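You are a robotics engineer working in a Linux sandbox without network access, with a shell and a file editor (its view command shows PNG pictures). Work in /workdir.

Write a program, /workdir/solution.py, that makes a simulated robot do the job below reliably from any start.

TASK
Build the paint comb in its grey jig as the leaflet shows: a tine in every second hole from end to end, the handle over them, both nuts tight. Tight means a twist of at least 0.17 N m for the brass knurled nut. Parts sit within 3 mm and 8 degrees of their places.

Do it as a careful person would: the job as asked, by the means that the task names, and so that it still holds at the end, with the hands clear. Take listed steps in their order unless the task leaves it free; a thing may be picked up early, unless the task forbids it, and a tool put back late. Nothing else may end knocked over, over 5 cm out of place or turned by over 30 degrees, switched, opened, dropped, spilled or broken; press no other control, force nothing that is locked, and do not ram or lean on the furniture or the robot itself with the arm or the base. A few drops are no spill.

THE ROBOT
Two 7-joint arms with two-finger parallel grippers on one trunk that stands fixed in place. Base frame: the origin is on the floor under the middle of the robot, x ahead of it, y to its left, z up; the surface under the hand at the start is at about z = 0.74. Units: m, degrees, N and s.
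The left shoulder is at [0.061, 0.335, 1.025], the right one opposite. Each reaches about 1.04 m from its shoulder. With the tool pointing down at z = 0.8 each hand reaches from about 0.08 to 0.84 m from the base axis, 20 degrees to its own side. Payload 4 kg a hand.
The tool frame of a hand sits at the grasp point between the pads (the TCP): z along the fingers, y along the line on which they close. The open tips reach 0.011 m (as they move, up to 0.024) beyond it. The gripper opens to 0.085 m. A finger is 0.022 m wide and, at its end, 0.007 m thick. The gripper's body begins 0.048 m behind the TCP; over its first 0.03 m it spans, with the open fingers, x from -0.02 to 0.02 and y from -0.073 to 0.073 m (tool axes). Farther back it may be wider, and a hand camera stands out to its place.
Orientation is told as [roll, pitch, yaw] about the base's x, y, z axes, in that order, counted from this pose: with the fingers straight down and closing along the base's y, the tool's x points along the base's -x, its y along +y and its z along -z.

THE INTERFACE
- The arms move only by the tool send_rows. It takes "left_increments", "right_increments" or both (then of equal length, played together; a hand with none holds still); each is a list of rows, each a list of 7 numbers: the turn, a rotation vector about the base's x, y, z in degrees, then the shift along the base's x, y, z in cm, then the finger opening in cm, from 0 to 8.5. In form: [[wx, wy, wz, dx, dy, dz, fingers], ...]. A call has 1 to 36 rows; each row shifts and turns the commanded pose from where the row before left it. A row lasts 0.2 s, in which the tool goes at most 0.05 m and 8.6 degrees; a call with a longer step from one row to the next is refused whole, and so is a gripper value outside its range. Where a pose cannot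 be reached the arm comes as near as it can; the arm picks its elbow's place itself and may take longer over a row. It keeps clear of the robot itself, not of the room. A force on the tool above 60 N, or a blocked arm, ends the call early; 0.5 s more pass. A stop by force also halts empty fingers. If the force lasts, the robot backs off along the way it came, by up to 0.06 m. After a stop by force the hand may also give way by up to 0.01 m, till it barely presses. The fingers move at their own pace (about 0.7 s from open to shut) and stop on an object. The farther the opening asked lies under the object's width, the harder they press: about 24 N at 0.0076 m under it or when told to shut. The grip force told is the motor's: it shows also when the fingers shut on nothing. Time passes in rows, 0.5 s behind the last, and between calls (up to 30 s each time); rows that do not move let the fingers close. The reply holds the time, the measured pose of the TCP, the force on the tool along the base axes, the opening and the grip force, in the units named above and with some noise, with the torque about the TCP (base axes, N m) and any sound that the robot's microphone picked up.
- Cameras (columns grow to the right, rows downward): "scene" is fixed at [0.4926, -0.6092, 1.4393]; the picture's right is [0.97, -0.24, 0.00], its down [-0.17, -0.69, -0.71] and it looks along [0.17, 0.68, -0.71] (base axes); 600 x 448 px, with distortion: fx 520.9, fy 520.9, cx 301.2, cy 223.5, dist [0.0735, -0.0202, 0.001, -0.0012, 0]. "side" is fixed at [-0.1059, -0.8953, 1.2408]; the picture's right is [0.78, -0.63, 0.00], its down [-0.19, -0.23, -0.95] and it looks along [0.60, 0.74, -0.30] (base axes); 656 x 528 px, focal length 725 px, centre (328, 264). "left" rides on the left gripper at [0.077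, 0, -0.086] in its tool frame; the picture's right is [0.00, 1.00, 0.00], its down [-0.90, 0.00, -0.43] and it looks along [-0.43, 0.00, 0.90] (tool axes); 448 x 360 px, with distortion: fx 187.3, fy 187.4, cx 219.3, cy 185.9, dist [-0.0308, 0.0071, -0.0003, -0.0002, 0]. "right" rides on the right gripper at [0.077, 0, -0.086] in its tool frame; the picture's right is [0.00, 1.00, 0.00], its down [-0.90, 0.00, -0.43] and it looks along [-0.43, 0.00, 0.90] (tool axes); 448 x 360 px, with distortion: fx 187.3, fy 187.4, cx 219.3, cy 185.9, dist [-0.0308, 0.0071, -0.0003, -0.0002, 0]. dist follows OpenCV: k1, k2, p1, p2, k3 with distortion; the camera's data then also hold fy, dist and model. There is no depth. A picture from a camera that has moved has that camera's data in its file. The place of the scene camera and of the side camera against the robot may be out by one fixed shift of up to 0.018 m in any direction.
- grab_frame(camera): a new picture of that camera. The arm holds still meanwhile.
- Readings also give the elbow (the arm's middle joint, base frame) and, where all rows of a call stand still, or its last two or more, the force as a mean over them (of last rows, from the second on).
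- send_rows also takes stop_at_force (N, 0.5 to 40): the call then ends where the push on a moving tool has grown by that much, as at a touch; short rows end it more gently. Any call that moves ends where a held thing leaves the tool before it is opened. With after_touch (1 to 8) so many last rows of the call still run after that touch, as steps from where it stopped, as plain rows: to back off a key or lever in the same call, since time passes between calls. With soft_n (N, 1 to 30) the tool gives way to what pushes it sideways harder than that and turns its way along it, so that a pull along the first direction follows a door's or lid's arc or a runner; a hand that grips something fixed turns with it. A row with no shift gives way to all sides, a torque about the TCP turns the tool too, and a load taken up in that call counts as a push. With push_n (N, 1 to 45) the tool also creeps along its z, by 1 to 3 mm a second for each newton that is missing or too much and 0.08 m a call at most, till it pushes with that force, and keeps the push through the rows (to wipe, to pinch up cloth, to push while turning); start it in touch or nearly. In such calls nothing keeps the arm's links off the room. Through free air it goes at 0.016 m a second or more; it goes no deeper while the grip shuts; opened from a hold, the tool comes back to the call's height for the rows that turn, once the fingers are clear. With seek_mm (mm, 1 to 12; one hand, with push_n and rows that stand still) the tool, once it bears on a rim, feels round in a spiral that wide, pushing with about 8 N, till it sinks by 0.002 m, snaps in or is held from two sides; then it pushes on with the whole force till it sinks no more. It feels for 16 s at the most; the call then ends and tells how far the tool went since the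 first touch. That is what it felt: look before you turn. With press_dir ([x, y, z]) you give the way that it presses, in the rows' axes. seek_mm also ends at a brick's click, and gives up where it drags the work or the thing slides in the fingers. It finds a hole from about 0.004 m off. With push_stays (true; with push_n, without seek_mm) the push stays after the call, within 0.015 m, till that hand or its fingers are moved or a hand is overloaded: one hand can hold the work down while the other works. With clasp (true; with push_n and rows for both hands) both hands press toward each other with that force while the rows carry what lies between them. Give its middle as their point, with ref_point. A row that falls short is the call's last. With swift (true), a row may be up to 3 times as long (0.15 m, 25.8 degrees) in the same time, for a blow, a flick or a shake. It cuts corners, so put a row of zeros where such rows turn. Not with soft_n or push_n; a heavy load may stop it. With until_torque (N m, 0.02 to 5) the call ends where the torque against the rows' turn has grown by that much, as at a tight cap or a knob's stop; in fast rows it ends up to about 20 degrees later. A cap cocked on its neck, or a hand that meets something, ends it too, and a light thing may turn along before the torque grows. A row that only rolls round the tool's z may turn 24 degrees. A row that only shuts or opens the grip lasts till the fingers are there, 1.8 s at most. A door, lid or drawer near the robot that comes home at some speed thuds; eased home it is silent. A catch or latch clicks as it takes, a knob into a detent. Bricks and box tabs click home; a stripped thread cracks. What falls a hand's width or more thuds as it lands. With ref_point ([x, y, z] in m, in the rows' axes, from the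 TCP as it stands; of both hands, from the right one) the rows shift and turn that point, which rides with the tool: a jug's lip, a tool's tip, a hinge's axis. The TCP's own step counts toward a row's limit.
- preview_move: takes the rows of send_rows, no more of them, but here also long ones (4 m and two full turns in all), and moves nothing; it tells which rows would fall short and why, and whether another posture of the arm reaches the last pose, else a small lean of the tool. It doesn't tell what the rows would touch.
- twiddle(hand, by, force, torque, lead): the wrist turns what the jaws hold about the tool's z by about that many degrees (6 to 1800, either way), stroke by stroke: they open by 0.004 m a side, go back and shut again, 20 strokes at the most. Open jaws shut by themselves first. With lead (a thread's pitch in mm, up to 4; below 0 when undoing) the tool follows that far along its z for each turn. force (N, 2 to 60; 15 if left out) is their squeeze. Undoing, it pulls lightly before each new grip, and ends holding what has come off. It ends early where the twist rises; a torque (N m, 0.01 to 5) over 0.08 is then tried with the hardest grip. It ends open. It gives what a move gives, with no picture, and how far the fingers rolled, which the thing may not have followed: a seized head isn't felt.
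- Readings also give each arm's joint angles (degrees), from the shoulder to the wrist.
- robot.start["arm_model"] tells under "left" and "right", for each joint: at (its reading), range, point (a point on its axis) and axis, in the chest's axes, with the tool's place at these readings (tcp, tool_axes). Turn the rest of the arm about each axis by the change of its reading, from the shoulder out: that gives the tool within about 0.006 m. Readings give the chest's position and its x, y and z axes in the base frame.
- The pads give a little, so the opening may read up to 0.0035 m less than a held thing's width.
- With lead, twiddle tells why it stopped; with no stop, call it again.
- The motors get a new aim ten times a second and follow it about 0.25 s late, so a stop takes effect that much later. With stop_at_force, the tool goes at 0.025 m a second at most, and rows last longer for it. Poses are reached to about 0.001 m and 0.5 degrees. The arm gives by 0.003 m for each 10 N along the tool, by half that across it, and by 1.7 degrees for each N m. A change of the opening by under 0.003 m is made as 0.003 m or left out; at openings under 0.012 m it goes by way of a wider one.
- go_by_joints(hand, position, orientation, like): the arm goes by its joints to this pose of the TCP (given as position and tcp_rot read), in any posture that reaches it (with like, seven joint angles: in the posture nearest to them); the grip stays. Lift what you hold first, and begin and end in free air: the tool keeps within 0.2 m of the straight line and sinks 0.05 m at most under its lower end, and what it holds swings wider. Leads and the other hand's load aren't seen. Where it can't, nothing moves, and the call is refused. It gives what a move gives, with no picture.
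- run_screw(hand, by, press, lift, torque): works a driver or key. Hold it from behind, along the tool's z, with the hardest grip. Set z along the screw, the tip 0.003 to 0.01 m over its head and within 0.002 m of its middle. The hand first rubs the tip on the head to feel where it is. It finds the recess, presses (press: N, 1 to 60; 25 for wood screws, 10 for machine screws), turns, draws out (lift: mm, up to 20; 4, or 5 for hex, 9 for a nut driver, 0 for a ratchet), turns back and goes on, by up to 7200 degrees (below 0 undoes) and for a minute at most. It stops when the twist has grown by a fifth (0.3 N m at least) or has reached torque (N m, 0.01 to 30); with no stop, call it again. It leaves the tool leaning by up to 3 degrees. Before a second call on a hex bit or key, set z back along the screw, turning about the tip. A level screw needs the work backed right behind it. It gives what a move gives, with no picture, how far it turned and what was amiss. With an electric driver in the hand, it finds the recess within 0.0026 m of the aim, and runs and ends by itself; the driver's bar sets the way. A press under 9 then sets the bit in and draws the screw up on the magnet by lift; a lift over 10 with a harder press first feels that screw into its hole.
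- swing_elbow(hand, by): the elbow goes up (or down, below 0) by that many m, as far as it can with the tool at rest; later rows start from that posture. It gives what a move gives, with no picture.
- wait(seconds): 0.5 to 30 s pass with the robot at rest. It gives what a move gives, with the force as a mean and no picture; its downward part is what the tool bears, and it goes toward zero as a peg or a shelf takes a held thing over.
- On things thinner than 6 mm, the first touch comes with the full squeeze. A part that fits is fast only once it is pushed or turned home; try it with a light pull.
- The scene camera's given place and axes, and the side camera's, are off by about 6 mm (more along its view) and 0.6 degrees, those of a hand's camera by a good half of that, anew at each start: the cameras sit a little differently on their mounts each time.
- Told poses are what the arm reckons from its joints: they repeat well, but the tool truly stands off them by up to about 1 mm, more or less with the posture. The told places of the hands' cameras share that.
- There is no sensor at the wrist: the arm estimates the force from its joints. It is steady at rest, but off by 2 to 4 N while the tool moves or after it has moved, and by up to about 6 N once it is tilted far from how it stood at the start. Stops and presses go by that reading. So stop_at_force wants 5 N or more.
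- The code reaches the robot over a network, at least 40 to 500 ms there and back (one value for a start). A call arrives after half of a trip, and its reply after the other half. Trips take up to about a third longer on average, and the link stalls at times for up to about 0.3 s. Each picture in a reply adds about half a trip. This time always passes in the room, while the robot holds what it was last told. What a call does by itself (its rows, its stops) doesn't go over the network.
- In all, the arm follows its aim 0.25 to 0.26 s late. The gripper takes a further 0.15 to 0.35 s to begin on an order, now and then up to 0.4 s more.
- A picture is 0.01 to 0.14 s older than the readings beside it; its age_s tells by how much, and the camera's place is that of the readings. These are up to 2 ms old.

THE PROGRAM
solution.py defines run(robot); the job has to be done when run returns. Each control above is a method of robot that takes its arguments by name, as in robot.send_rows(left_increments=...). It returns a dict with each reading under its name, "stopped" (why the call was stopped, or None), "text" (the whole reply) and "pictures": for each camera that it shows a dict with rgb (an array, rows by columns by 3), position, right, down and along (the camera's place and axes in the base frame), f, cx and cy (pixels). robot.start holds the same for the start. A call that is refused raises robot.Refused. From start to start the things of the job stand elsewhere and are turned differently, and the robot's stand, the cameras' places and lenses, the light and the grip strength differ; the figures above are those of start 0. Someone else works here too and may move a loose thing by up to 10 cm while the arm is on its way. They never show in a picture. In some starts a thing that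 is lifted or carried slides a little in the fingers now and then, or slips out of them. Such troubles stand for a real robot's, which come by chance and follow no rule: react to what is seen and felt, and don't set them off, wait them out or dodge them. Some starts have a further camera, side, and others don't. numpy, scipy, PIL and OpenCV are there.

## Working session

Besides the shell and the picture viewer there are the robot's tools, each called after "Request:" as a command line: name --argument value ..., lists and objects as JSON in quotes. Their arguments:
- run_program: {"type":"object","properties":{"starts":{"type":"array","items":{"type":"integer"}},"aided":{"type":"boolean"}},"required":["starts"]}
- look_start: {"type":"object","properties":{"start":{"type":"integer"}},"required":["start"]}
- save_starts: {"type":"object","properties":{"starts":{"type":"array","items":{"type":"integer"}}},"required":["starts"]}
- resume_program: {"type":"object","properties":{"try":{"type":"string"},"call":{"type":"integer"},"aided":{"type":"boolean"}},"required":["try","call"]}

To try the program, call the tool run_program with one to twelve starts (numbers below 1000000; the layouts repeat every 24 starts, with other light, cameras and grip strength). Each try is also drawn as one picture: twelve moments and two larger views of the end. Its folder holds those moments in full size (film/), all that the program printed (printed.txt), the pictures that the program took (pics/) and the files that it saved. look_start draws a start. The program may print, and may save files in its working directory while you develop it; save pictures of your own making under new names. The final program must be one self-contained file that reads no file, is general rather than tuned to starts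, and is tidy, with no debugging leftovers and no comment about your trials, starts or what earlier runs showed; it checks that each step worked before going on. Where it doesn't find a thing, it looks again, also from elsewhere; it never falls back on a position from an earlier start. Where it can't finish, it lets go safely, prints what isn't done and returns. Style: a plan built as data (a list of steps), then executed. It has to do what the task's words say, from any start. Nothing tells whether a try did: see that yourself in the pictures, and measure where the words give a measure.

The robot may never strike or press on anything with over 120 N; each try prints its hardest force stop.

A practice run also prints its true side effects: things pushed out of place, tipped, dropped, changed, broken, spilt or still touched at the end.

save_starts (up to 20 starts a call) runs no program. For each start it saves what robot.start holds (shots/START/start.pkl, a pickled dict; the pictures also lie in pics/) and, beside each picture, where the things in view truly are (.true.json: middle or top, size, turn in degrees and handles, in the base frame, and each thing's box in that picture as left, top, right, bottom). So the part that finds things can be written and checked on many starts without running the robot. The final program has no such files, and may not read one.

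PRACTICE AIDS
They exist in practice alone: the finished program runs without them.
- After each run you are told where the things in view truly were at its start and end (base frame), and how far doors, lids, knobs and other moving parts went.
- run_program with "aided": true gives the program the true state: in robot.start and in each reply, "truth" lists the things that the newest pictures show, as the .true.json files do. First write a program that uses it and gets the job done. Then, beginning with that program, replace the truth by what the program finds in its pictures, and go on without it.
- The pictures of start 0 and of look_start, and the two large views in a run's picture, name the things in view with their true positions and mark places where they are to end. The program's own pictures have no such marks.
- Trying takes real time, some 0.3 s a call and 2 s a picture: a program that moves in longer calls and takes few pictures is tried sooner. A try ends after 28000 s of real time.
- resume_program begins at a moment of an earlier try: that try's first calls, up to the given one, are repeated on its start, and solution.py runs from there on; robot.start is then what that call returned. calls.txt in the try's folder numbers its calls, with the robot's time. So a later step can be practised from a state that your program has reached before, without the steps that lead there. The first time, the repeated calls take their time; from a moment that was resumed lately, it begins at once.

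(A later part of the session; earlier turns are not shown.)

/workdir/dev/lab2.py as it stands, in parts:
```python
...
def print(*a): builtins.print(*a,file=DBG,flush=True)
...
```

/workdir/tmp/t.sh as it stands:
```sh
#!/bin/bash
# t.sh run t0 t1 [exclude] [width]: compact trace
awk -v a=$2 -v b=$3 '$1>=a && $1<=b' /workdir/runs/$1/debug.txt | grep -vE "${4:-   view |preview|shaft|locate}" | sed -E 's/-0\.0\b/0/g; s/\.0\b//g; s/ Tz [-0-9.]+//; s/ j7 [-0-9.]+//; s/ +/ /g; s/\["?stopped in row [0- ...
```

Request:
run_program --starts '[1440,1441,1442,1443,1444,1445,1446,1447,1448,1449,1222,1223]'

```text
start 1440: the program ran to its end; ended at 790 s after 399 calls; force stops 0; side effects: none; picture: runs/057_start1440/film.png
truly, at the start (base frame, m): grey comb jig middle [0.628, 0.05, 0.77], turned -90.0 degrees; drilled comb bar middle [0.578, 0.228, 0.772], turned -173.0 degrees; green-headed tine middle [0.527, -0.183, 0.78], turned -94.0 degrees; green-headed tine middle [0.577, -0.187, 0.78], turned -94.0 degrees; green-headed tine middle [0.627, -0.191, 0.78], turned -94.0 degrees; green-headed tine middle [0.676, -0.195, 0.78], turned -94.0 degrees; green-headed tine middle [0.726, -0.199, 0.78], turned -94.0 degrees; teal comb handle middle [0.678, 0.375, 0.768], turned -156.0 degrees; brass knurled nut middle [0.57, -0.277, 0.754], turned -94.0 degrees; brass knurled nut middle [0.681, -0.244, 0.754], turned 54.0 degrees; comb tine board middle [0.623, -0.236, 0.769], turned -94.0 degrees; comb bar board middle [0.594, 0.316, 0.744], turned -88.0 degrees
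truly, at the end (base frame, m): grey comb jig middle [0.628, 0.05, 0.77], turned -90.0 degrees; drilled comb bar middle [0.628, 0.05, 0.815], turned 90.0 degrees; green-headed tine middle [0.628, 0.014, 0.789], turned -66.0 degrees; green-headed tine middle [0.627, 0.085, 0.789], turned -75.0 degrees; green-headed tine middle [0.627, 0.119, 0.789], turned -46.0 degrees; green-headed tine middle [0.628, 0.049, 0.789], turned -104.0 degrees; green-headed tine middle [0.628, -0.02, 0.789], turned -24.0 degrees; teal comb handle middle [0.628, 0.049, 0.83], turned 90.0 degrees; brass knurled nut middle [0.628, -0.044, 0.832], turned -90.0 degrees; brass knurled nut middle [0.627, 0.144, 0.832], turned -24.0 degrees; comb bar board middle [0.594, 0.316, 0.744], turned -88.0 degrees; comb tine board middle [0.623, -0.236, 0.769], turned -94.0 degrees
set the first nut on its stud: the nut slipped out of the fingers
set the first nut on its stud: the nut was laid down for a better grip
set the second nut on its stud: the nut slipped out of the fingers
The comb is built.

start 1441: the program ran to its end; ended at 1097 s after 543 calls; force stops 0; side effects: none; picture: runs/057_start1441/film.png
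truly, at the start (base frame, m): grey comb jig middle [0.678, 0.15, 0.77], turned -90.0 degrees; drilled comb bar middle [0.662, 0.422, 0.772], turned -13.0 degrees; green-headed tine middle [0.572, -0.101, 0.78], turned -89.0 degrees; green-headed tine middle [0.622, -0.1, 0.78], turned -89.0 degrees; green-headed tine middle [0.672, -0.099, 0.78], turned -89.0 degrees; green-headed tine middle [0.722, -0.098, 0.78], turned -89.0 degrees; green-headed tine middle [0.772, -0.096, 0.78], turned -89.0 degrees; teal comb handle middle [0.615, 0.569, 0.771], turned -176.0 degrees; brass knurled nut middle [0.616, -0.17, 0.754], turned -24.0 degrees; brass knurled nut middle [0.709, -0.06, 0.754], turned 59.0 degrees; comb tine board middle [0.673, -0.144, 0.769], turned -89.0 degrees
truly, at the end (base frame, m): grey comb jig middle [0.678, 0.15, 0.77], turned -90.0 degrees; drilled comb bar middle [0.677, 0.15, 0.815], turned -90.0 degrees; green-headed tine middle [0.677, 0.115, 0.789], turned -85.0 degrees; green-headed tine middle [0.678, 0.15, 0.789], turned -76.0 degrees; green-headed tine middle [0.677, 0.22, 0.789], turned -135.0 degrees; green-headed tine middle [0.677, 0.185, 0.789], turned -79.0 degrees; green-headed tine middle [0.677, 0.08, 0.789], turned -170.0 degrees; teal comb handle middle [0.677, 0.15, 0.83], turned 90.0 degrees; brass knurled nut middle [0.677, 0.056, 0.832], turned -34.0 degrees; brass knurled nut middle [0.677, 0.244, 0.832], turned 113.0 degrees; comb bar board middle [0.623, 0.475, 0.744], turned -78.0 degrees
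put a tine into hole 1: the tine slipped out of the fingers
put a tine into hole 7: the tine slipped out of the fingers
put a tine into hole 7: no hand can get at the tine
put a tine into hole 7: the tine had to be drawn into the open
put a tine into hole 7: the tine had to be drawn into the open
put a tine into hole 7: the tine had to be drawn into the open
put a tine into hole 7: the tine had to be drawn into the open
put a tine into hole 7: the tine had to be drawn into the open
put a tine into hole 7: the tine had to be drawn into the open
put a tine into hole 7: the tine was laid down for a better grip
set the first nut on its stud: the nut slipped out of the fingers
set the first nut on its stud: the left arm was stopped: stopped in row 1 (left hand): the held thing left the tool; the commanded pose is now the measured one
set the second nut on its stud: the nut slipped out of the fingers
The comb is built.

start 1442: the program ran to its end; ended at 661 s after 325 calls; force stops 0; side effects: none; picture: runs/057_start1442/film.png
truly, at the start (base frame, m): grey comb jig middle [0.678, 0.15, 0.77], turned -90.0 degrees; drilled comb bar middle [0.68, 0.403, 0.772], turned -10.0 degrees; green-headed tine middle [0.58, -0.132, 0.78], turned -90.0 degrees; green-headed tine middle [0.63, -0.133, 0.78], turned -90.0 degrees; green-headed tine middle [0.68, -0.133, 0.78], turned -90.0 degrees; green-headed tine middle [0.73, -0.133, 0.78], turned -90.0 degrees; green-headed tine middle [0.78, -0.134, 0.78], turned -90.0 degrees; teal comb handle middle [0.69, 0.54, 0.768], turned 164.0 degrees; brass knurled nut middle [0.629, -0.223, 0.754], turned -90.0 degrees; brass knurled nut middle [0.735, -0.212, 0.754], turned -80.0 degrees; comb tine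 board middle [0.68, -0.178, 0.769], turned -90.0 degrees
truly, at the end (base frame, m): grey comb jig middle [0.678, 0.15, 0.77], turned -90.0 degrees; drilled comb bar middle [0.678, 0.15, 0.815], turned -90.0 degrees; green-headed tine middle [0.678, 0.114, 0.789], turned -73.0 degrees; green-headed tine middle [0.677, 0.185, 0.789], turned -44.0 degrees; green-headed tine middle [0.677, 0.22, 0.789], turned -137.0 degrees; green-headed tine middle [0.677, 0.15, 0.789], turned -45.0 degrees; green-headed tine middle [0.677, 0.08, 0.789], turned -40.0 degrees; teal comb handle middle [0.678, 0.15, 0.83], turned 90.0 degrees; brass knurled nut middle [0.678, 0.056, 0.832], turned -86.0 degrees; brass knurled nut middle [0.677, 0.244, 0.832], turned -63.0 degrees; comb bar board middle [0.652, 0.437, 0.744], turned -82.0 degrees
The comb is built.

start 1443: the program ran to its end; ended at 788 s after 387 calls; force stops 0; side effects: none; picture: runs/057_start1443/film.png
truly, at the start (base frame, m): grey comb jig middle [0.624, 0.044, 0.77], turned -173.0 degrees; drilled comb bar middle [0.611, 0.322, 0.772], turned 168.0 degrees; green-headed tine middle [0.528, -0.155, 0.78], turned -90.0 degrees; green-headed tine middle [0.578, -0.155, 0.78], turned -90.0 degrees; green-headed tine middle [0.628, -0.155, 0.78], turned -90.0 degrees; green-headed tine middle [0.678, -0.155, 0.78], turned -90.0 degrees; green-headed tine middle [0.728, -0.155, 0.78], turned -90.0 degrees; teal comb handle middle [0.569, 0.486, 0.768], turned 46.0 degrees; brass knurled nut middle [0.578, -0.117, 0.754], turned -90.0 degrees; brass knurled nut middle [0.683, -0.212, 0.754], turned 118.0 degrees; comb tine board middle [0.628, -0.2, 0.769], turned -90.0 degrees
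truly, at the end (base frame, m): grey comb jig middle [0.624, 0.044, 0.77], turned -173.0 degrees; drilled comb bar middle [0.623, 0.043, 0.815], turned -173.0 degrees; green-headed tine middle [0.693, 0.051, 0.789], turned -38.0 degrees; green-headed tine middle [0.554, 0.035, 0.789], turned -99.0 degrees; green-headed tine middle [0.589, 0.04, 0.789], turned -74.0 degrees; green-headed tine middle [0.624, 0.043, 0.789], turned -65.0 degrees; green-headed tine middle [0.659, 0.047, 0.789], turned -65.0 degrees; teal comb handle middle [0.624, 0.044, 0.83], turned 7.0 degrees; brass knurled nut middle [0.53, 0.033, 0.832], turned -58.0 degrees; brass knurled nut middle [0.717, 0.054, 0.832], turned 100.0 degrees; comb bar board middle [0.595, 0.406, 0.744], turned -87.0 degrees
The comb is built.

start 1444: the program ran to its end; ended at 847 s after 403 calls; force stops 0; side effects: none; picture: runs/057_start1444/film.png
truly, at the start (base frame, m): grey comb jig middle [0.728, 0.1, 0.77], turned -90.0 degrees; drilled comb bar middle [0.736, 0.282, 0.754], turned 180.0 degrees; green-headed tine middle [0.622, -0.172, 0.78], turned -94.0 degrees; green-headed tine middle [0.672, -0.176, 0.78], turned -94.0 degrees; green-headed tine middle [0.722, -0.18, 0.78], turned -94.0 degrees; green-headed tine middle [0.772, -0.183, 0.78], turned -94.0 degrees; green-headed tine middle [0.822, -0.187, 0.78], turned -94.0 degrees; teal comb handle middle [0.682, 0.517, 0.771], turned -39.0 degrees; brass knurled nut middle [0.666, -0.266, 0.754], turned -94.0 degrees; brass knurled nut middle [0.765, -0.273, 0.754], turned -94.0 degrees; comb tine board middle [0.719, -0.224, 0.769], turned -94.0 degrees
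truly, at the end (base frame, m): grey comb jig middle [0.728, 0.1, 0.77], turned -90.0 degrees; drilled comb bar middle [0.727, 0.1, 0.815], turned 90.0 degrees; green-headed tine middle [0.727, 0.065, 0.789], turned -75.0 degrees; green-headed tine middle [0.727, 0.136, 0.789], turned -75.0 degrees; green-headed tine middle [0.727, 0.17, 0.789], turned 155.0 degrees; green-headed tine middle [0.727, 0.1, 0.789], turned -54.0 degrees; green-headed tine middle [0.728, 0.03, 0.789], turned -44.0 degrees; teal comb handle middle [0.728, 0.099, 0.83], turned -90.0 degrees; brass knurled nut middle [0.727, 0.194, 0.832], turned -77.0 degrees; brass knurled nut middle [0.728, 0.006, 0.832], turned -89.0 degrees; comb bar board middle [0.707, 0.443, 0.744], turned -95.0 degrees
lay the bar in the jig: the bar was laid down for a better grip
The comb is built.

start 1445: the program ran to its end; ended at 1174 s after 568 calls; force stops 0; side effects: none; picture: runs/057_start1445/film.png
truly, at the start (base frame, m): grey comb jig middle [0.668, 0.065, 0.77], turned 166.0 degrees; drilled comb bar middle [0.632, 0.348, 0.772], turned 172.0 degrees; green-headed tine middle [0.578, -0.105, 0.78], turned -90.0 degrees; green-headed tine middle [0.628, -0.105, 0.78], turned -90.0 degrees; green-headed tine middle [0.678, -0.105, 0.78], turned -90.0 degrees; green-headed tine middle [0.728, -0.105, 0.78], turned -90.0 degrees; green-headed tine middle [0.778, -0.105, 0.78], turned -90.0 degrees; teal comb handle middle [0.664, 0.543, 0.771], turned 177.0 degrees; brass knurled nut middle [0.628, -0.195, 0.754], turned -90.0 degrees; brass knurled nut middle [0.742, -0.064, 0.754], turned -54.0 degrees; comb bar board middle [0.662, 0.449, 0.744], turned -100.0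 degrees; comb tine board middle [0.678, -0.15, 0.769], turned -90.0 degrees
truly, at the end (base frame, m): grey comb jig middle [0.649, 0.069, 0.77], turned 167.0 degrees; drilled comb bar middle [0.647, 0.064, 0.82], turned 164.0 degrees; green-headed tine middle [0.58, 0.083, 0.791], turned -150.0 degrees; green-headed tine middle [0.615, 0.073, 0.793], turned -89.0 degrees; green-headed tine middle [0.649, 0.064, 0.794], turned 148.0 degrees; green-headed tine middle [0.681, 0.054, 0.796], turned -58.0 degrees; green-headed tine middle [0.715, 0.044, 0.797], turned -91.0 degrees; teal comb handle middle [0.647, 0.063, 0.835], turned 164.0 degrees; brass knurled nut middle [0.736, 0.038, 0.842], turned -122.0 degrees; brass knurled nut middle [0.556, 0.09, 0.833], turned -36.0 degrees; comb bar board middle [0.662, 0.449, 0.744], turned -100.0 degrees
tighten the second nut: the fingers did not shut on the nut
tighten the second nut: the jig was not seen to stand still
tighten the second nut: the jig was not seen to stand still
tighten the second nut: the fingers did not come down round the nut
tighten the second nut: the fingers did not come down round the nut
tighten the second nut: the fingers did not come down round the nut
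tighten the second nut: the fingers did not come down round the nut
tighten the second nut: the fingers did not come down round the nut
tighten the second nut: the fingers did not come down round the nut
tighten the second nut: the fingers did not come down round the nut
tighten the second nut: the fingers did not come down round the nut
tighten the second nut: the fingers did not come down round the nut
tighten the second nut: the fingers did not come down round the nut
tighten the second nut: the fingers did not come down round the nut
tighten the second nut: the fingers did not come down round the nut
tighten the second nut: the fingers did not come down round the nut
tighten the second nut: the fingers did not come down round the nut
tighten the second nut: the jig was not seen to stand still
tighten the second nut: the jig was not seen to stand still
tighten the second nut: the jig was not seen to stand still
Not done: tighten the second nut

start 1446: the program ran to its end; ended at 691 s after 332 calls; force stops 0; side effects: none; picture: runs/057_start1446/film.png
truly, at the start (base frame, m): grey comb jig middle [0.629, 0.077, 0.77], turned -148.0 degrees; drilled comb bar middle [0.612, 0.292, 0.772], turned 147.0 degrees; green-headed tine middle [0.528, -0.155, 0.78], turned -90.0 degrees; green-headed tine middle [0.578, -0.155, 0.78], turned -90.0 degrees; green-headed tine middle [0.628, -0.155, 0.78], turned -90.0 degrees; green-headed tine middle [0.678, -0.155, 0.78], turned -90.0 degrees; green-headed tine middle [0.728, -0.155, 0.78], turned -90.0 degrees; teal comb handle middle [0.695, 0.397, 0.768], turned -3.0 degrees; brass knurled nut middle [0.579, -0.108, 0.754], turned -164.0 degrees; brass knurled nut middle [0.678,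 -0.245, 0.754], turned -90.0 degrees; comb tine board middle [0.628, -0.2, 0.769], turned -90.0 degrees; comb bar board middle [0.605, 0.402, 0.744], turned -93.0 degrees
truly, at the end (base frame, m): grey comb jig middle [0.629, 0.077, 0.77], turned -148.0 degrees; drilled comb bar middle [0.629, 0.077, 0.815], turned -149.0 degrees; green-headed tine middle [0.688, 0.114, 0.789], turned -74.0 degrees; green-headed tine middle [0.568, 0.04, 0.789], turned -72.0 degrees; green-headed tine middle [0.599, 0.058, 0.789], turned -103.0 degrees; green-headed tine middle [0.628, 0.077, 0.789], turned -74.0 degrees; green-headed tine middle [0.658, 0.095, 0.789], turned -72.0 degrees; teal comb handle middle [0.629, 0.077, 0.83], turned 32.0 degrees; brass knurled nut middle [0.548, 0.028, 0.832], turned -123.0 degrees; brass knurled nut middle [0.709, 0.126, 0.832], turned -65.0 degrees; comb bar board middle [0.605, 0.402, 0.744], turned -93.0 degrees
set the second nut on its stud: the fingers did not shut on the nut
The comb is built.

start 1447: the program ran to its end; ended at 711 s after 358 calls; force stops 0; side effects: none; picture: runs/057_start1447/film.png
truly, at the start (base frame, m): grey comb jig middle [0.728, 0.1, 0.77], turned -90.0 degrees; drilled comb bar middle [0.73, 0.299, 0.772], turned -6.0 degrees; green-headed tine middle [0.622, -0.146, 0.78], turned -100.0 degrees; green-headed tine middle [0.671, -0.155, 0.78], turned -100.0 degrees; green-headed tine middle [0.72, -0.163, 0.78], turned -100.0 degrees; green-headed tine middle [0.769, -0.172, 0.78], turned -100.0 degrees; green-headed tine middle [0.819, -0.18, 0.78], turned -100.0 degrees; teal comb handle middle [0.677, 0.495, 0.768], turned -29.0 degrees; brass knurled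 nut middle [0.673, -0.209, 0.754], turned 128.0 degrees; brass knurled nut middle [0.768, -0.231, 0.754], turned -94.0 degrees; comb tine board middle [0.712, -0.208, 0.769], turned -100.0 degrees
truly, at the end (base frame, m): grey comb jig middle [0.728, 0.1, 0.77], turned -90.0 degrees; drilled comb bar middle [0.728, 0.1, 0.815], turned -90.0 degrees; green-headed tine middle [0.728, 0.101, 0.789], turned -106.0 degrees; green-headed tine middle [0.727, 0.17, 0.789], turned -136.0 degrees; green-headed tine middle [0.727, 0.135, 0.789], turned -136.0 degrees; green-headed tine middle [0.727, 0.065, 0.789], turned -69.0 degrees; green-headed tine middle [0.728, 0.03, 0.789], turned -44.0 degrees; teal comb handle middle [0.728, 0.101, 0.83], turned -90.0 degrees; brass knurled nut middle [0.727, 0.194, 0.832], turned 111.0 degrees; brass knurled nut middle [0.728, 0.006, 0.832], turned -116.0 degrees; comb bar board middle [0.727, 0.394, 0.744], turned -89.0 degrees
The comb is built.

start 1448: the program ran to its end; ended at 790 s after 373 calls; force stops 0; side effects: none; picture: runs/057_start1448/film.png
truly, at the start (base frame, m): grey comb jig middle [0.684, 0.16, 0.77], turned 21.0 degrees; drilled comb bar middle [0.671, 0.466, 0.772], turned -1.0 degrees; green-headed tine middle [0.575, -0.072, 0.78], turned -93.0 degrees; green-headed tine middle [0.625, -0.075, 0.78], turned -93.0 degrees; green-headed tine middle [0.675, -0.078, 0.78], turned -93.0 degrees; green-headed tine middle [0.725, -0.081, 0.78], turned -93.0 degrees; green-headed tine middle [0.775, -0.084, 0.78], turned -93.0 degrees; teal comb handle middle [0.645, 0.554, 0.771], turned -25.0 degrees; brass knurled nut middle [0.618, -0.146, 0.754], turned -28.0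 degrees; brass knurled nut middle [0.729, -0.142, 0.754], turned -115.0 degrees; comb tine board middle [0.672, -0.123, 0.769], turned -93.0 degrees
truly, at the end (base frame, m): grey comb jig middle [0.684, 0.16, 0.77], turned 21.0 degrees; drilled comb bar middle [0.683, 0.159, 0.815], turned 21.0 degrees; green-headed tine middle [0.749, 0.185, 0.789], turned -54.0 degrees; green-headed tine middle [0.619, 0.133, 0.789], turned -57.0 degrees; green-headed tine middle [0.651, 0.146, 0.789], turned -82.0 degrees; green-headed tine middle [0.683, 0.159, 0.789], turned -83.0 degrees; green-headed tine middle [0.716, 0.172, 0.789], turned -87.0 degrees; teal comb handle middle [0.684, 0.16, 0.83], turned 21.0 degrees; brass knurled nut middle [0.596, 0.125, 0.832], turned -17.0 degrees; brass knurled nut middle [0.771, 0.194, 0.832], turned -110.0 degrees; comb bar board middle [0.672, 0.516, 0.744], turned -91.0 degrees
set the handle over the tines: the handle is not where it was seen
The comb is built.

start 1449: the program ran to its end; ended at 610 s after 316 calls; force stops 0; side effects: none; picture: runs/057_start1449/film.png
truly, at the start (base frame, m): grey comb jig middle [0.678, 0.25, 0.77], turned -90.0 degrees; drilled comb bar middle [0.65, 0.486, 0.772], turned 0.0 degrees; green-headed tine middle [0.578, -0.005, 0.78], turned -90.0 degrees; green-headed tine middle [0.628, -0.005, 0.78], turned -90.0 degrees; green-headed tine middle [0.678, -0.005, 0.78], turned -90.0 degrees; green-headed tine middle [0.728, -0.005, 0.78], turned -90.0 degrees; green-headed tine middle [0.778, -0.005, 0.78], turned -90.0 degrees; teal comb handle middle [0.681, 0.616, 0.771], turned -169.0 degrees; brass knurled nut middle [0.631, -0.077, 0.754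], turned -107.0 degrees; brass knurled nut middle [0.728, -0.095, 0.754], turned -90.0 degrees; comb tine board middle [0.678, -0.05, 0.769], turned -90.0 degrees
truly, at the end (base frame, m): grey comb jig middle [0.678, 0.25, 0.77], turned -90.0 degrees; drilled comb bar middle [0.677, 0.251, 0.815], turned -90.0 degrees; green-headed tine middle [0.677, 0.215, 0.789], turned -103.0 degrees; green-headed tine middle [0.678, 0.251, 0.789], turned -75.0 degrees; green-headed tine middle [0.677, 0.321, 0.789], turned 9.0 degrees; green-headed tine middle [0.678, 0.286, 0.789], turned -74.0 degrees; green-headed tine middle [0.678, 0.181, 0.789], turned 176.0 degrees; teal comb handle middle [0.678, 0.251, 0.83], turned 90.0 degrees; brass knurled nut middle [0.677, 0.345, 0.832], turned -74.0 degrees; brass knurled nut middle [0.678, 0.157, 0.832], turned -101.0 degrees; comb bar board middle [0.65, 0.536, 0.744], turned -90.0 degrees
The comb is built.

start 1222: the program ran to its end; ended at 745 s after 391 calls; force stops 0; side effects: none; picture: runs/057_start1222/film.png
truly, at the start (base frame, m): grey comb jig middle [0.674, 0.17, 0.77], turned 165.0 degrees; drilled comb bar middle [0.676, 0.446, 0.772], turned -9.0 degrees; green-headed tine middle [0.573, -0.041, 0.78], turned -92.0 degrees; green-headed tine middle [0.623, -0.043, 0.78], turned -92.0 degrees; green-headed tine middle [0.673, -0.044, 0.78], turned -92.0 degrees; green-headed tine middle [0.723, -0.046, 0.78], turned -92.0 degrees; green-headed tine middle [0.773, -0.047, 0.78], turned -92.0 degrees; teal comb handle middle [0.643, 0.632, 0.768], turned 71.0 degrees; brass knurled nut middle [0.621, -0.133, 0.754], turned -92.0 degrees; brass knurled nut middle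 [0.721, -0.136, 0.754], turned -92.0 degrees; comb tine board middle [0.672, -0.089, 0.769], turned -92.0 degrees
truly, at the end (base frame, m): grey comb jig middle [0.674, 0.17, 0.77], turned 165.0 degrees; drilled comb bar middle [0.674, 0.17, 0.815], turned -15.0 degrees; green-headed tine middle [0.742, 0.151, 0.789], turned -116.0 degrees; green-headed tine middle [0.607, 0.189, 0.789], turned -97.0 degrees; green-headed tine middle [0.641, 0.18, 0.789], turned -77.0 degrees; green-headed tine middle [0.675, 0.171, 0.789], turned -88.0 degrees; green-headed tine middle [0.708, 0.161, 0.789], turned -90.0 degrees; teal comb handle middle [0.675, 0.171, 0.83], turned -16.0 degrees; brass knurled nut middle [0.584, 0.195, 0.832], turned -93.0 degrees; brass knurled nut middle [0.765, 0.145, 0.832], turned -82.0 degrees; comb bar board middle [0.65, 0.549, 0.744], turned -82.0 degrees
The comb is built.

start 1223: the program ran to its end; ended at 839 s after 379 calls; force stops 0; side effects: none; picture: runs/057_start1223/film.png
truly, at the start (base frame, m): grey comb jig middle [0.728, 0.15, 0.77], turned -90.0 degrees; drilled comb bar middle [0.684, 0.381, 0.772], turned 6.0 degrees; green-headed tine middle [0.629, -0.134, 0.78], turned -92.0 degrees; green-headed tine middle [0.678, -0.136, 0.78], turned -92.0 degrees; green-headed tine middle [0.728, -0.137, 0.78], turned -92.0 degrees; green-headed tine middle [0.778, -0.139, 0.78], turned -92.0 degrees; green-headed tine middle [0.828, -0.141, 0.78], turned -92.0 degrees; teal comb handle middle [0.715, 0.558, 0.768], turned 75.0 degrees; brass knurled nut middle [0.676, -0.226, 0.754], turned -92.0 degrees; brass knurled nut middle [0.775, -0.229, 0.754], turned -92.0 degrees; comb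 bar board middle [0.678, 0.431, 0.744], turned -84.0 degrees
truly, at the end (base frame, m): grey comb jig middle [0.728, 0.15, 0.77], turned -90.0 degrees; drilled comb bar middle [0.728, 0.15, 0.815], turned -90.0 degrees; green-headed tine middle [0.727, 0.115, 0.789], turned -76.0 degrees; green-headed tine middle [0.728, 0.185, 0.789], turned -74.0 degrees; green-headed tine middle [0.729, 0.22, 0.789], turned -158.0 degrees; green-headed tine middle [0.728, 0.15, 0.789], turned -76.0 degrees; green-headed tine middle [0.728, 0.08, 0.789], turned -33.0 degrees; teal comb handle middle [0.728, 0.149, 0.83], turned -90.0 degrees; brass knurled nut middle [0.729, 0.244, 0.832], turned -64.0 degrees; brass knurled nut middle [0.727, 0.056, 0.832], turned -76.0 degrees; comb bar board middle [0.678, 0.431, 0.744], turned -84.0 degrees
The comb is built.
```

```bash
cd /workdir; grep -n "STEP 1[0-3]\|SETBACK\|screw" runs/057_start1445/debug.txt | cut -c1-130 | head -14; t=$(grep "STEP 12" runs/057_start1445/debug.txt | awk '{print $1}'); bash tmp/t.sh 057_start1445 $t $(python -c "print($t+130)") "preview|shaft|locate" 170 | head -100
```

```text
267: 289.9 #169 STEP 10 set the first nut on its stud
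299: 327.6 #190 STEP 11 tighten the first nut
300: 327.6 #190 screw left 0 280
363: 473.4 #240 STEP 12 set the second nut on its stud
394: 506.2 #260 STEP 13 tighten the second nut
395: 506.2 #260 screw left -25 100
529: 760.6 #368 SETBACK tighten the second nut the fingers did not shut on the nut 
530: 760.6 #368 screw left -25 100
576: 804.2 #390 SETBACK tighten the second nut the jig was not seen to stand still 
577: 804.2 #390 screw left -16 120
648: 876.3 #421 SETBACK tighten the second nut the jig was not seen to stand still 
649: 876.3 #421 screw left -12 120
657: 892.7 #427 SETBACK tighten the second nut the fingers did not come down round the nut 
658: 892.7 #427 screw left -12 120
 473.4 #239 l 24 (601.7 17.8 889.9|109.1 -0.1 0.1) e[-0.3 0.8 -0.1 -0.4 -0.1 0.1] F [-0 0 1] w 0.0852 0.1 
 473.4 #240 view 65
 473.4 #240 sits nut (-1.7 1.4 0|0 0 0) 0.89
 473.4 #240 STEP 12 set the second nut on its stud
 473.4 #240 plan nut (628.8 -195 749|0 0 0) 19.7 (left, (627.1 -194.5 777.4|165 -15 0), (0, 0, 0.0055))
 477.2 #241 l 12 (603.1 -187.5 866.8|164.4 -15.1 -0.1) e[-0.9 0.5 -0.2 -0.6 -0.1 -0.1] F [0 -0 0] w 0.0384 0.1 
 477.2 #242 view 66
 477.2 #242 sighted nut (628.4 -194.3 749|165 0 0) 1 off (0.5 -0.5 0.1|0 0 0)
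 479.2 #243 l 4 (617.8 -191.5 810.3|164.4 -15.1 -0.1) e[-0.2 0.5 -0.7 -0.6 -0.1 -0.1] F [0 -1 2] w 0.0384 0 
 481.8 #244 l 9 (627.1 -192.5 776.3|164.5 -15 -0.2) e[0.1 1.5 -0.7 -0.5 0 -0.2] F [3, -0.4, 0.5] w 0.0384 0.2 6 
 481.8 #245 view 67
 481.8 #245 sighted nut (627.8 -193.7 749|165 0 0) 0.96 off (0.8 -0.4 0.2|0 0 0)
 483.7 #246 l 1 (626.8 -193.3 776.8|164.5 -15.1 -0.1) e[-0.2 0.7 -0.2 -0.5 -0.1 -0.1] F [2 -0 0] w 0.024 39 
 485.1 #247 l 3 (626.9 -192.4 811.6|164.5 -15.1 -0.1) e[-0.1 1.6 -0.4 -0.5 -0.1 -0.1] F [0 1 1] w 0.024 39.2 
 488.5 #248 l 13 (740 57 881|151.9 -15.2 -0.1) e[0 1 0 -0.1 -0.2 -0.1] F [0 -0 -0] w 0.024 38.7 
 488.5 #249 view 68
 488.5 #249 held nut (0 -0.5 -0.6|0 0 0) 0.97 abs (6.4 -0.5 -27.7|0 15.1 0)
 488.5 #249 work (668.6 65.2 792|-13.7 0 0) 0.82 0.78 (-0.2 -1.3 0|-0.6 0 0)
 488.5 #249 stud (759.1 44.6 827|-13.7 0 0) 1 (-1.2 1.4 0|0 0 0)
 490.3 #250 l 3 (757.8 45.6 872.9|151.4 -15.2 -0.1) e[-0.2 0.6 -1.1 -0.1 -0.2 -0.1] F [1 -0 1] w 0.024 39.3 
 490.3 #250 aim nut 0 off (0.5 -0.9 9.6|0.1 -0.1 -0.1)
 492.6 #251 l 8 (757.8 45.4 862.7|151.4 -15.2 0) e[-0.2 0.4 -0.3 -0.1 -0.2 0] F [-1 -2 1] w 0.024 38.7 6 
 492.6 #251 sunk nut -0.6
 493.6 #252 l 1 (757.9 45.4 863.1|151.5 -15.2 -0.1) e[-0.1 0.4 -0.9 0 -0.2 -0.1] F [-1 -1 0] w 0.024 39 
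 495 #253 l 1 (758.2 45.8 863.6|151.1 -15.2 -0.1) e[0.2 0.8 -0.4 -0.4 -0.2 -0.1] F [-1 -1 1] w 0.0324 0.1 
 496.1 #254 l 2 (757.8 46.2 893.8|151.1 -15.2 -0.1) e[-0.2 1.2 -0.2 -0.4 -0.2 -0.1] F [0, -0.3, 0.9] w 0.0324 0 
 497.5 #255 l 3 (758.6 46.1 899.8|151.1 -15.2 -0.1) e[-0.4 1.1 -0.2 -0.4 -0.2 -0.1] F [0, -0.57, 1.93] w 0.0324 0 
 497.5 #256 view 69
 497.5 #256 work (666.9 65.4 792|-13.7 0 0) 0.73 0.62 (-0.4 -1.5 0|0 0 0)
 500.3 #257 l 8 (684.8 26.1 889.5|112.2 -0.2 0.1) e[-0.2 1.1 -0.5 -0.3 -0.2 0.1] F [0 0 2] w 0.0852 0.2 
 500.3 #258 view 70
 506.2 #259 l 24 (722 116.1 889.4|-67.7 -0.2 -0.1) e[0 1.1 -0.6 -0.2 -0.2 -0.1] F [2 0 0] w 0.0852 0 
 506.2 #260 view 71
 506.2 #260 sits nut (0.5 1.4 -0.1|0 0 0) 0.77
 506.2 #260 STEP 13 tighten the second nut
 506.2 #260 screw left -25 100
 510.3 #261 l 14 (754.9 43.4 905.3|-152.8 -25 -0.2) e[-0.1 1.4 -0.7 -0.3 0 -0.2] F [1 0 1] w 0.0384 0.1 
 510.3 #262 view 72
 510.3 #262 work (669.6 64.4 792|-12.7 0 0) 0.59 0.5 (2.8 -0.4 0|1 0 0)
 514.1 #263 l 13 (755.3 43 855.8|-152.8 -25 -0.2) e[0.3 1 -0.2 -0.3 0 -0.2] F [1 3 1] w 0.0384 0.1 6 
 514.1 #264 view 73
 514.1 #264 nut 0 (1.2 0.8 6|0 0 0) 0.89
 515.9 #265 l 3 (756.3 42.7 855.8|-152.8 -25 -0.2) e[0.3 0.7 -0.2 -0.3 0 -0.2] F [1 3 1] w 0.0384 0.1 
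 517.2 #266 l 1 (756.3 42.5 856|-152.7 -25 -0.2) e[0.3 0.5 0 -0.2 0 -0.2] F [1 3 1] w 0.0244 39.3 
 523.8 #267 l 27 (756.2 43.5 856|-152.9 -25.2 -0.4) e[0.2 1.5 0 -0.4 -0.2 -0.4] F [0 1 1] w 0.0332 0.1 
 523.8 #268 view 74
 523.8 #268 nut 100 (-0.2 0.6 5.7|0 0 0) 0.78
 525.6 #269 l 3 (756.4 44 856.4|-152.9 -25.2 -0.3) e[0.4 1 0.4 -0.4 -0.2 -0.3] F [1 1 1] w 0.0332 0 
 527 #270 l 3 (756.1 43.1 856.3|-152.9 -25.2 -0.3) e[0.1 0.1 0.3 -0.4 -0.2 -0.3] F [1 1 1] w 0.0332 0.1 
 528.5 #271 l 1 (756.2 42.7 856.3|-152.9 -25.2 -0.3) e[0.2 -0.3 0.3 -0.4 -0.2 -0.3] F [1 0 1] w 0.0248 40.5 
 535.1 #272 l 27 (755.6 43.7 855.7|-152.9 -25.1 -0.2) e[-0.4 0.7 -0.3 -0.4 -0.1 -0.2] F [1.4, 0, 0.6] w 0.0336 0.1 
 535.1 #273 view 75
 535.1 #273 nut 200 (-0.3 0.2 5.4|0 0 0) 0.9
 536.7 #274 l 2 (755.9 43.6 856|-153.1 -25.1 -0.2) e[-0.1 0.6 0 -0.6 -0.1 -0.2] F [1 0 0] w 0.0336 0.1 
 538.2 #275 l 1 (756.2 42.8 856.1|-153.1 -25.2 -0.1) e[0.2 -0.2 0.1 -0.6 -0.2 -0.1] F [1 -0 0] w 0.0248 40.4 
 544.8 #276 l 27 (756.4 44.1 855.7|-152.8 -25.4 0) e[0.4 1.1 -0.3 -0.3 -0.4 0] F [-0 0 1] w 0.0336 0.1 
 544.8 #277 view 76
 544.8 #277 nut 300 (0 0.3 5.2|0 0 0) 0.89
 546.4 #278 l 2 (756.2 43.2 855.6|-153 -25.3 0) e[0.2 0.2 -0.4 -0.5 -0.3 0] F [-0 -0 0] w 0.0336 0 
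 547.8 #279 l 1 (756.4 42.8 855.7|-153 -25.3 0.1) e[0.4 -0.2 -0.3 -0.5 -0.3 0.1] F [0 -1 0] w 0.0244 37.3 
 554.3 #280 l 27 (756.2 43.2 855.6|-152.9 -25.1 -0.1) e[0.2 0.2 -0.4 -0.4 -0.1 -0.1] F [0 0 2] w 0.0332 0.2 
 554.3 #281 view 77
 554.3 #281 nut 400 (0.2 -0.1 4.9|0 0 0) 0.82
 555.9 #282 l 2 (756.3 42.8 855.8|-153.1 -25 0) e[0.3 -0.2 -0.2 -0.6 0 0] F [0 0 1] w 0.0332 0 
 557.5 #283 l 1 (756.5 42.8 855.8|-153.1 -25.1 0) e[0.5 -0.2 -0.2 -0.6 -0.1 0] F [0 -0 1] w 0.0248 40 
 564.1 #284 l 27 (755.5 43.1 855.9|-153 -25.3 -0.3) e[-0.5 0.1 -0.1 -0.5 -0.3 -0.3] F [0 -0 1] w 0.0332 0.1 
 564.1 #285 view 78
 564.1 #285 nut 500 (-0.1 -0.2 4.6|0 0 0) 0.82
 565.7 #286 l 2 (755.5 43.1 855.5|-153 -25.3 -0.3) e[-0.5 0.1 -0.5 -0.5 -0.3 -0.3] F [1 0 1] w 0.0332 0 
 567.1 #287 l 1 (755.8 42.6 855.8|-153 -25.3 -0.2) e[-0.2 -0.4 -0.2 -0.5 -0.3 -0.2] F [1 -0 1] w 0.0248 41.7 
 573.8 #288 l 27 (755.9 43.4 856.4|-152.9 -25 -0.2) e[-0.1 0.4 0.4 -0.4 0 -0.2] F [-0 1 3] w 0.0336 0 
 573.8 #289 view 79
 573.8 #289 nut 600 (-0.2 0 4.3|0 0 0) 0.85
 575.4 #290 l 2 (755.7 43.2 856|-153 -25 -0.2) e[-0.3 0.2 0 -0.5 0 -0.2] F [-0 1 2] w 0.0336 0.1 
 576.7 #291 l 1 (755.9 42.9 856.1|-152.9 -25 -0.1) e[-0.1 -0.1 0.1 -0.4 0 -0.1] F [0 0 2] w 0.0248 38.4 
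 583.3 #292 l 27 (755.9 43.3 855.9|-152.8 -25.3 0) e[-0.1 0.3 -0.1 -0.3 -0.3 0] F [0 0 2] w 0.0336 0.1 
 583.3 #293 view 80
 583.3 #293 nut 700 (0.2 0 4.1|0 0 0) 0.81
 584.8 #294 l 2 (755.9 43 856|-152.9 -25.3 0.1) e[-0.1 0 0 -0.4 -0.3 0.1] F [0 0 2] w 0.0336 0 
 586.4 #295 l 1 (756.2 42.5 856.1|-152.9 -25.3 0.1) e[0.2 -0.5 0.1 -0.4 -0.3 0.1] F [0 0 2] w 0.0244 39 
 593.2 #296 l 27 (756 43 856.4|-152.8 -25.3 -0.1) e[0 0 0.4 -0.3 -0.3 -0.1] F [1 0 2] w 0.0332 0 
 593.2 #297 view 81
 593.2 #297 nut 800 (0.1 0 3.8|0 0 0) 0.93
 594.7 #298 l 2 (755.9 43.2 855.9|-152.9 -25.3 -0.1) e[-0.1 0.2 -0.1 -0.4 -0.3 -0.1] F [2 0 2] w 0.0332 0 
 596.1 #299 l 1 (756.2 42.7 856|-152.8 -25.3 0) e[0.2 -0.3 0 -0.3 -0.3 0] F [2 -0 2] w 0.0248 41.9 
 602.6 #300 l 27 (755.3 43.3 856|-152.8 -25.2 -0.2) e[-0.7 0.3 0 -0.3 -0.2 -0.2] F [0 0 3] w 0.0336 0.1 
 602.6 #301 view 82
 602.6 #301 nut 900 (-0.1 0.2 3.5|0 0 0) 0.76
```

View /workdir/runs/057_start1445/film.png

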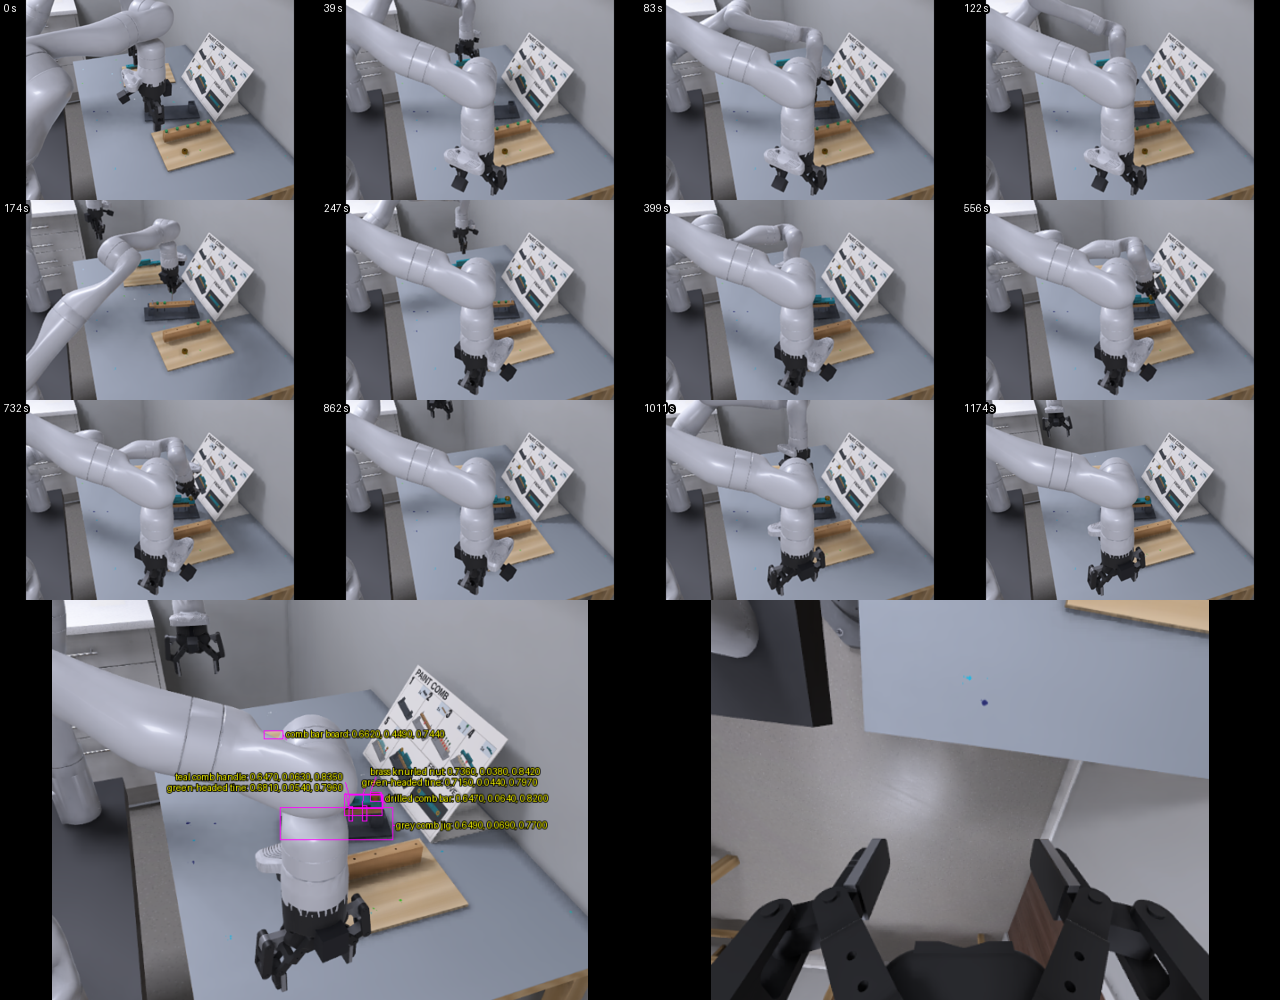

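```bash
cd /workdir; bash tmp/t.sh 057_start1445 700 770 "preview|shaft|locate" 260 | head -50; grep -n "twiddle" runs/057_start1445/calls.txt | head
```

```text
 703.1 #343 l 27 (756.1 43.1 856.2|-151.8 -25.2 0.2) e[0.1 0.1 0.2 0.7 -0.2 0.2] F [0 0 1] w 0.0336 0.1 
 703.1 #344 view 92
 703.1 #344 nut 1900 (-0.1 0.2 0.7|0 0 0) 0.75
 704.7 #345 l 2 (756.2 43 856|-151.8 -25.2 0.2) e[0.2 0 0 0.7 -0.2 0.2] F [0 0 1] w 0.0336 0.1 
 706.1 #346 l 1 (756.3 42.7 856|-151.8 -25.2 0.2) e[0.3 -0.3 0 0.7 -0.2 0.2] F [1 0 0] w 0.0244 38.9 
 713.1 #347 l 27 (756.2 43.1 856.4|-151.8 -25.1 0) e[0.2 0.1 0.4 0.7 -0.1 0] F [0 1 1] w 0.0332 0 
 713.1 #348 view 93
 713.1 #348 nut 2000 (0.1 0.1 0.4|0 0 0) 0.85
 714.7 #349 l 2 (756.4 43.2 856.3|-151.9 -25.1 -0.1) e[0.4 0.2 0.3 0.6 -0.1 -0.1] F [0 1 1] w 0.0332 0 
 716.2 #350 l 1 (756.6 42.8 856.1|-151.8 -25.2 0) e[0.6 -0.2 0.1 0.7 -0.2 0] F [0 0 1] w 0.0248 41.4 
 722.6 #351 l 27 (756.5 43 856|-151.6 -25.3 -0.1) e[0.5 0 0 0.9 -0.3 -0.1] F [2.1, 1, 0.2] w 0.0336 0 
 722.6 #352 view 94
 722.6 #352 nut 2100 (-0.5 -0.3 0.2|0 0 0) 0.75
 724.2 #353 l 2 (756.3 42.8 855.9|-151.8 -25.2 0) e[0.3 -0.2 -0.1 0.7 -0.2 0] F [1 1 0] w 0.0336 0.1 
 725.7 #354 l 1 (756.4 42.6 855.8|-151.8 -25.2 0) e[0.4 -0.4 -0.2 0.7 -0.2 0] F [2 0 0] w 0.0248 38.6 
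 732.3 #355 l 27 (755.7 42.8 855.8|-151.8 -25.3 -0.1) e[-0.3 -0.2 -0.2 0.7 -0.3 -0.1] F [0 0 1] w 0.0336 0.2 
 732.3 #356 view 95
 732.3 #356 nut 2200 (0.1 -1.1 0|0 0 0) 0.69
 734.1 #357 l 3 (756.4 42.4 855.6|-151.9 -25.2 -0.2) e[0.4 0.4 -0.4 0.6 -0.2 -0.2] F [0 0 1] w 0.0336 0.1 
 735.5 #358 l 1 (756.6 42.3 855.9|-151.9 -25.3 -0.1) e[0.6 0.3 -0.1 0.6 -0.3 -0.1] F [0 0 1] w 0.0248 38.6 
 741.3 #359 l 23 (763.7 45.8 861.3|172.7 -26.8 -0.1) e[8.7 1.8 5.3 0.2 -1.8 -0.1] F [16 -2 2] w 0.0332 0.1 
 744.1 #360 l 0 (763.6 43.2 857.9|172.7 -25.7 -0.2) e[8.6 -0.8 1.9 0.2 -0.7 -0.2] F [0 -0 1] w 0 33.9 [fingers rolled: 0, strokes: 0, stopped: the jaws are shut, and hold nothing]
 746.1 #361 l 6 (763 43.3 861.5|-152.6 -26.2 0.4) e[7 1.3 5.5 -0.1 -1.2 0.4] F [15, 0.6, 3.2] w 0.0344 0 
 746.1 #362 view 96
 746.1 #362 nut 2300 (-2 -1 0|0 0 0) 0.02
 747.7 #363 l 2 (762.6 43.2 861.4|-152.6 -26.2 0.3) e[6.6 1.2 5.4 -0.1 -1.2 0.3] F [15 0 3] w 0.0344 0.1 
 749.1 #364 l 3 (759.5 44.2 859.8|-151.9 -25.8 0.7) e[3.5 2.2 3.8 0.6 -0.8 0.7] F [20 1 6] w 0.0348 0.1 
 750.4 #365 l 3 (757.4 42.6 859.4|-152 -25 0.3) e[1.4 0.6 3.4 0.5 0 0.3] F [22 2 9] w 0.0348 0.2 
 756.2 #366 l 1 (751.9 40.7 861.7|-151.8 -24.2 0) e[-5.1 -1.3 2.7 0.7 0.8 0] F [8 4 14] w 0.02 16.8 
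 759.1 #367 l 1 (752.3 40.2 863.1|-151.9 -24.3 0.1) e[-4.7 -1.8 4.1 0.6 0.7 0.1] F [0 0 2] w 0.0384 0.1 
 760.6 #368 l 4 (745.7 38.8 897|-152.1 -23 -0.6) e[-11.3 -3.2 -12 0.4 2 -0.6] F [1.9, 0, 0.5] w 0.0384 0.1 
 760.6 #368 SETBACK tighten the second nut the fingers did not shut on the nut 
 760.6 #368 screw left -25 100
 762 #369 l 3 (755.3 41.7 905.6|-152.8 -25.2 -0.2) e[0.3 -0.3 -0.4 -0.3 -0.2 -0.2] F [2 -0 2] w 0.0384 0.2 
 762 #370 view 97
 765.2 #371 l 10 (655.3 16.8 950|-103.7 -0.4 0) e[0.3 -0.2 0 -0.2 -0.4 0] F [1 2 0] w 0.0384 0 
 765.2 #372 view 98
233:233 459.8 s twiddle
360:360 744.1 s twiddle
```

```bash
cd /workdir; cat tmp/sv.py; python tmp/sv.py 2 1.4 057_start1445:94,95,96,97; ls runs/057_start1445/ runs/057_start1445/film | head -40; grep -h "w 0.024" runs/057_start14*/debug.txt | head -0; for r in runs/057_start*; do echo -n "$r "; awk '/STEP 13/{f=1} f' $r/debug.txt | grep -E " w 0.02[345][0-9]* [0-9]{2}" | sed -E 's/.* w 0.02[0-9]* ([0-9.]+).*/\1/' | head -1 | tr '\n' ' '; grep -h screw $r/debug.txt | awk '{printf "%s %s %s; ", $4,$5,$6}' | cut -c1-60; echo; done
```

```text
# sv.py cols scale run:views ...   (views: a,b,c or a-b)
exec(open('/workdir/tmp/vt.py').read())
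ims=[]
for a in sys.argv[3:]:
    r,vs=a.split(':'); L=load(r); idx=[]
    for p in vs.split(','):
        idx+=list(range(int(p.split('-')[0]),int(p.split('-')[1])+1)) if '-' in p[1:] else [int(p)]
    for i in idx:
        if i<len(L): e=L[i]; ims.append(draw(mkview(e),[it for it in e['items'] if float(it[2][:4])>.3],float(sys.argv[2]),label=f"{r[-7:]} v{i} t{e['t']:.0f}"))
cv2.imwrite('/workdir/tmp/a.png',grid(ims,int(sys.argv[1])))
runs/057_start1445/:
calls.txt
ckpt.pkl
debug.txt
film
film.png
log.pkl
pics
printed.txt
solution.py

runs/057_start1445/film:
00_0s.png
01_39s.png
02_83s.png
03_122s.png
04_174s.png
05_247s.png
06_399s.png
07_556s.png
08_732s.png
09_862s.png
10_1011s.png
11_1174s.png
runs/057_start1222 19.2 left 0 280; left -12 120; 

runs/057_start1223 18.3 left 0 280; left -8 120; 

runs/057_start1440 32.3 left 0 280; right 0 280; 

runs/057_start1441 26.2 left 0 280; left 0 280; 

runs/057_start1442 26.8 left 0 280; left 0 280; 

runs/057_start1443 40.8 left 0 280; left -8 120; 

runs/057_start1444 34.8 left 0 280; left -16 120; 

runs/057_start1445 39.3 left 0 280; left -25 100; left -25 100; left -16 120; left -

runs/057_start1446 20.2 left 0 280; left 0 280; 

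runs/057_start1447 33.6 left 0 280; left -16 120; 

runs/057_start1448 23.8 left 0 280; left -8 120; 

runs/057_start1449 29.4 left 0 280; left 0 280; 
```

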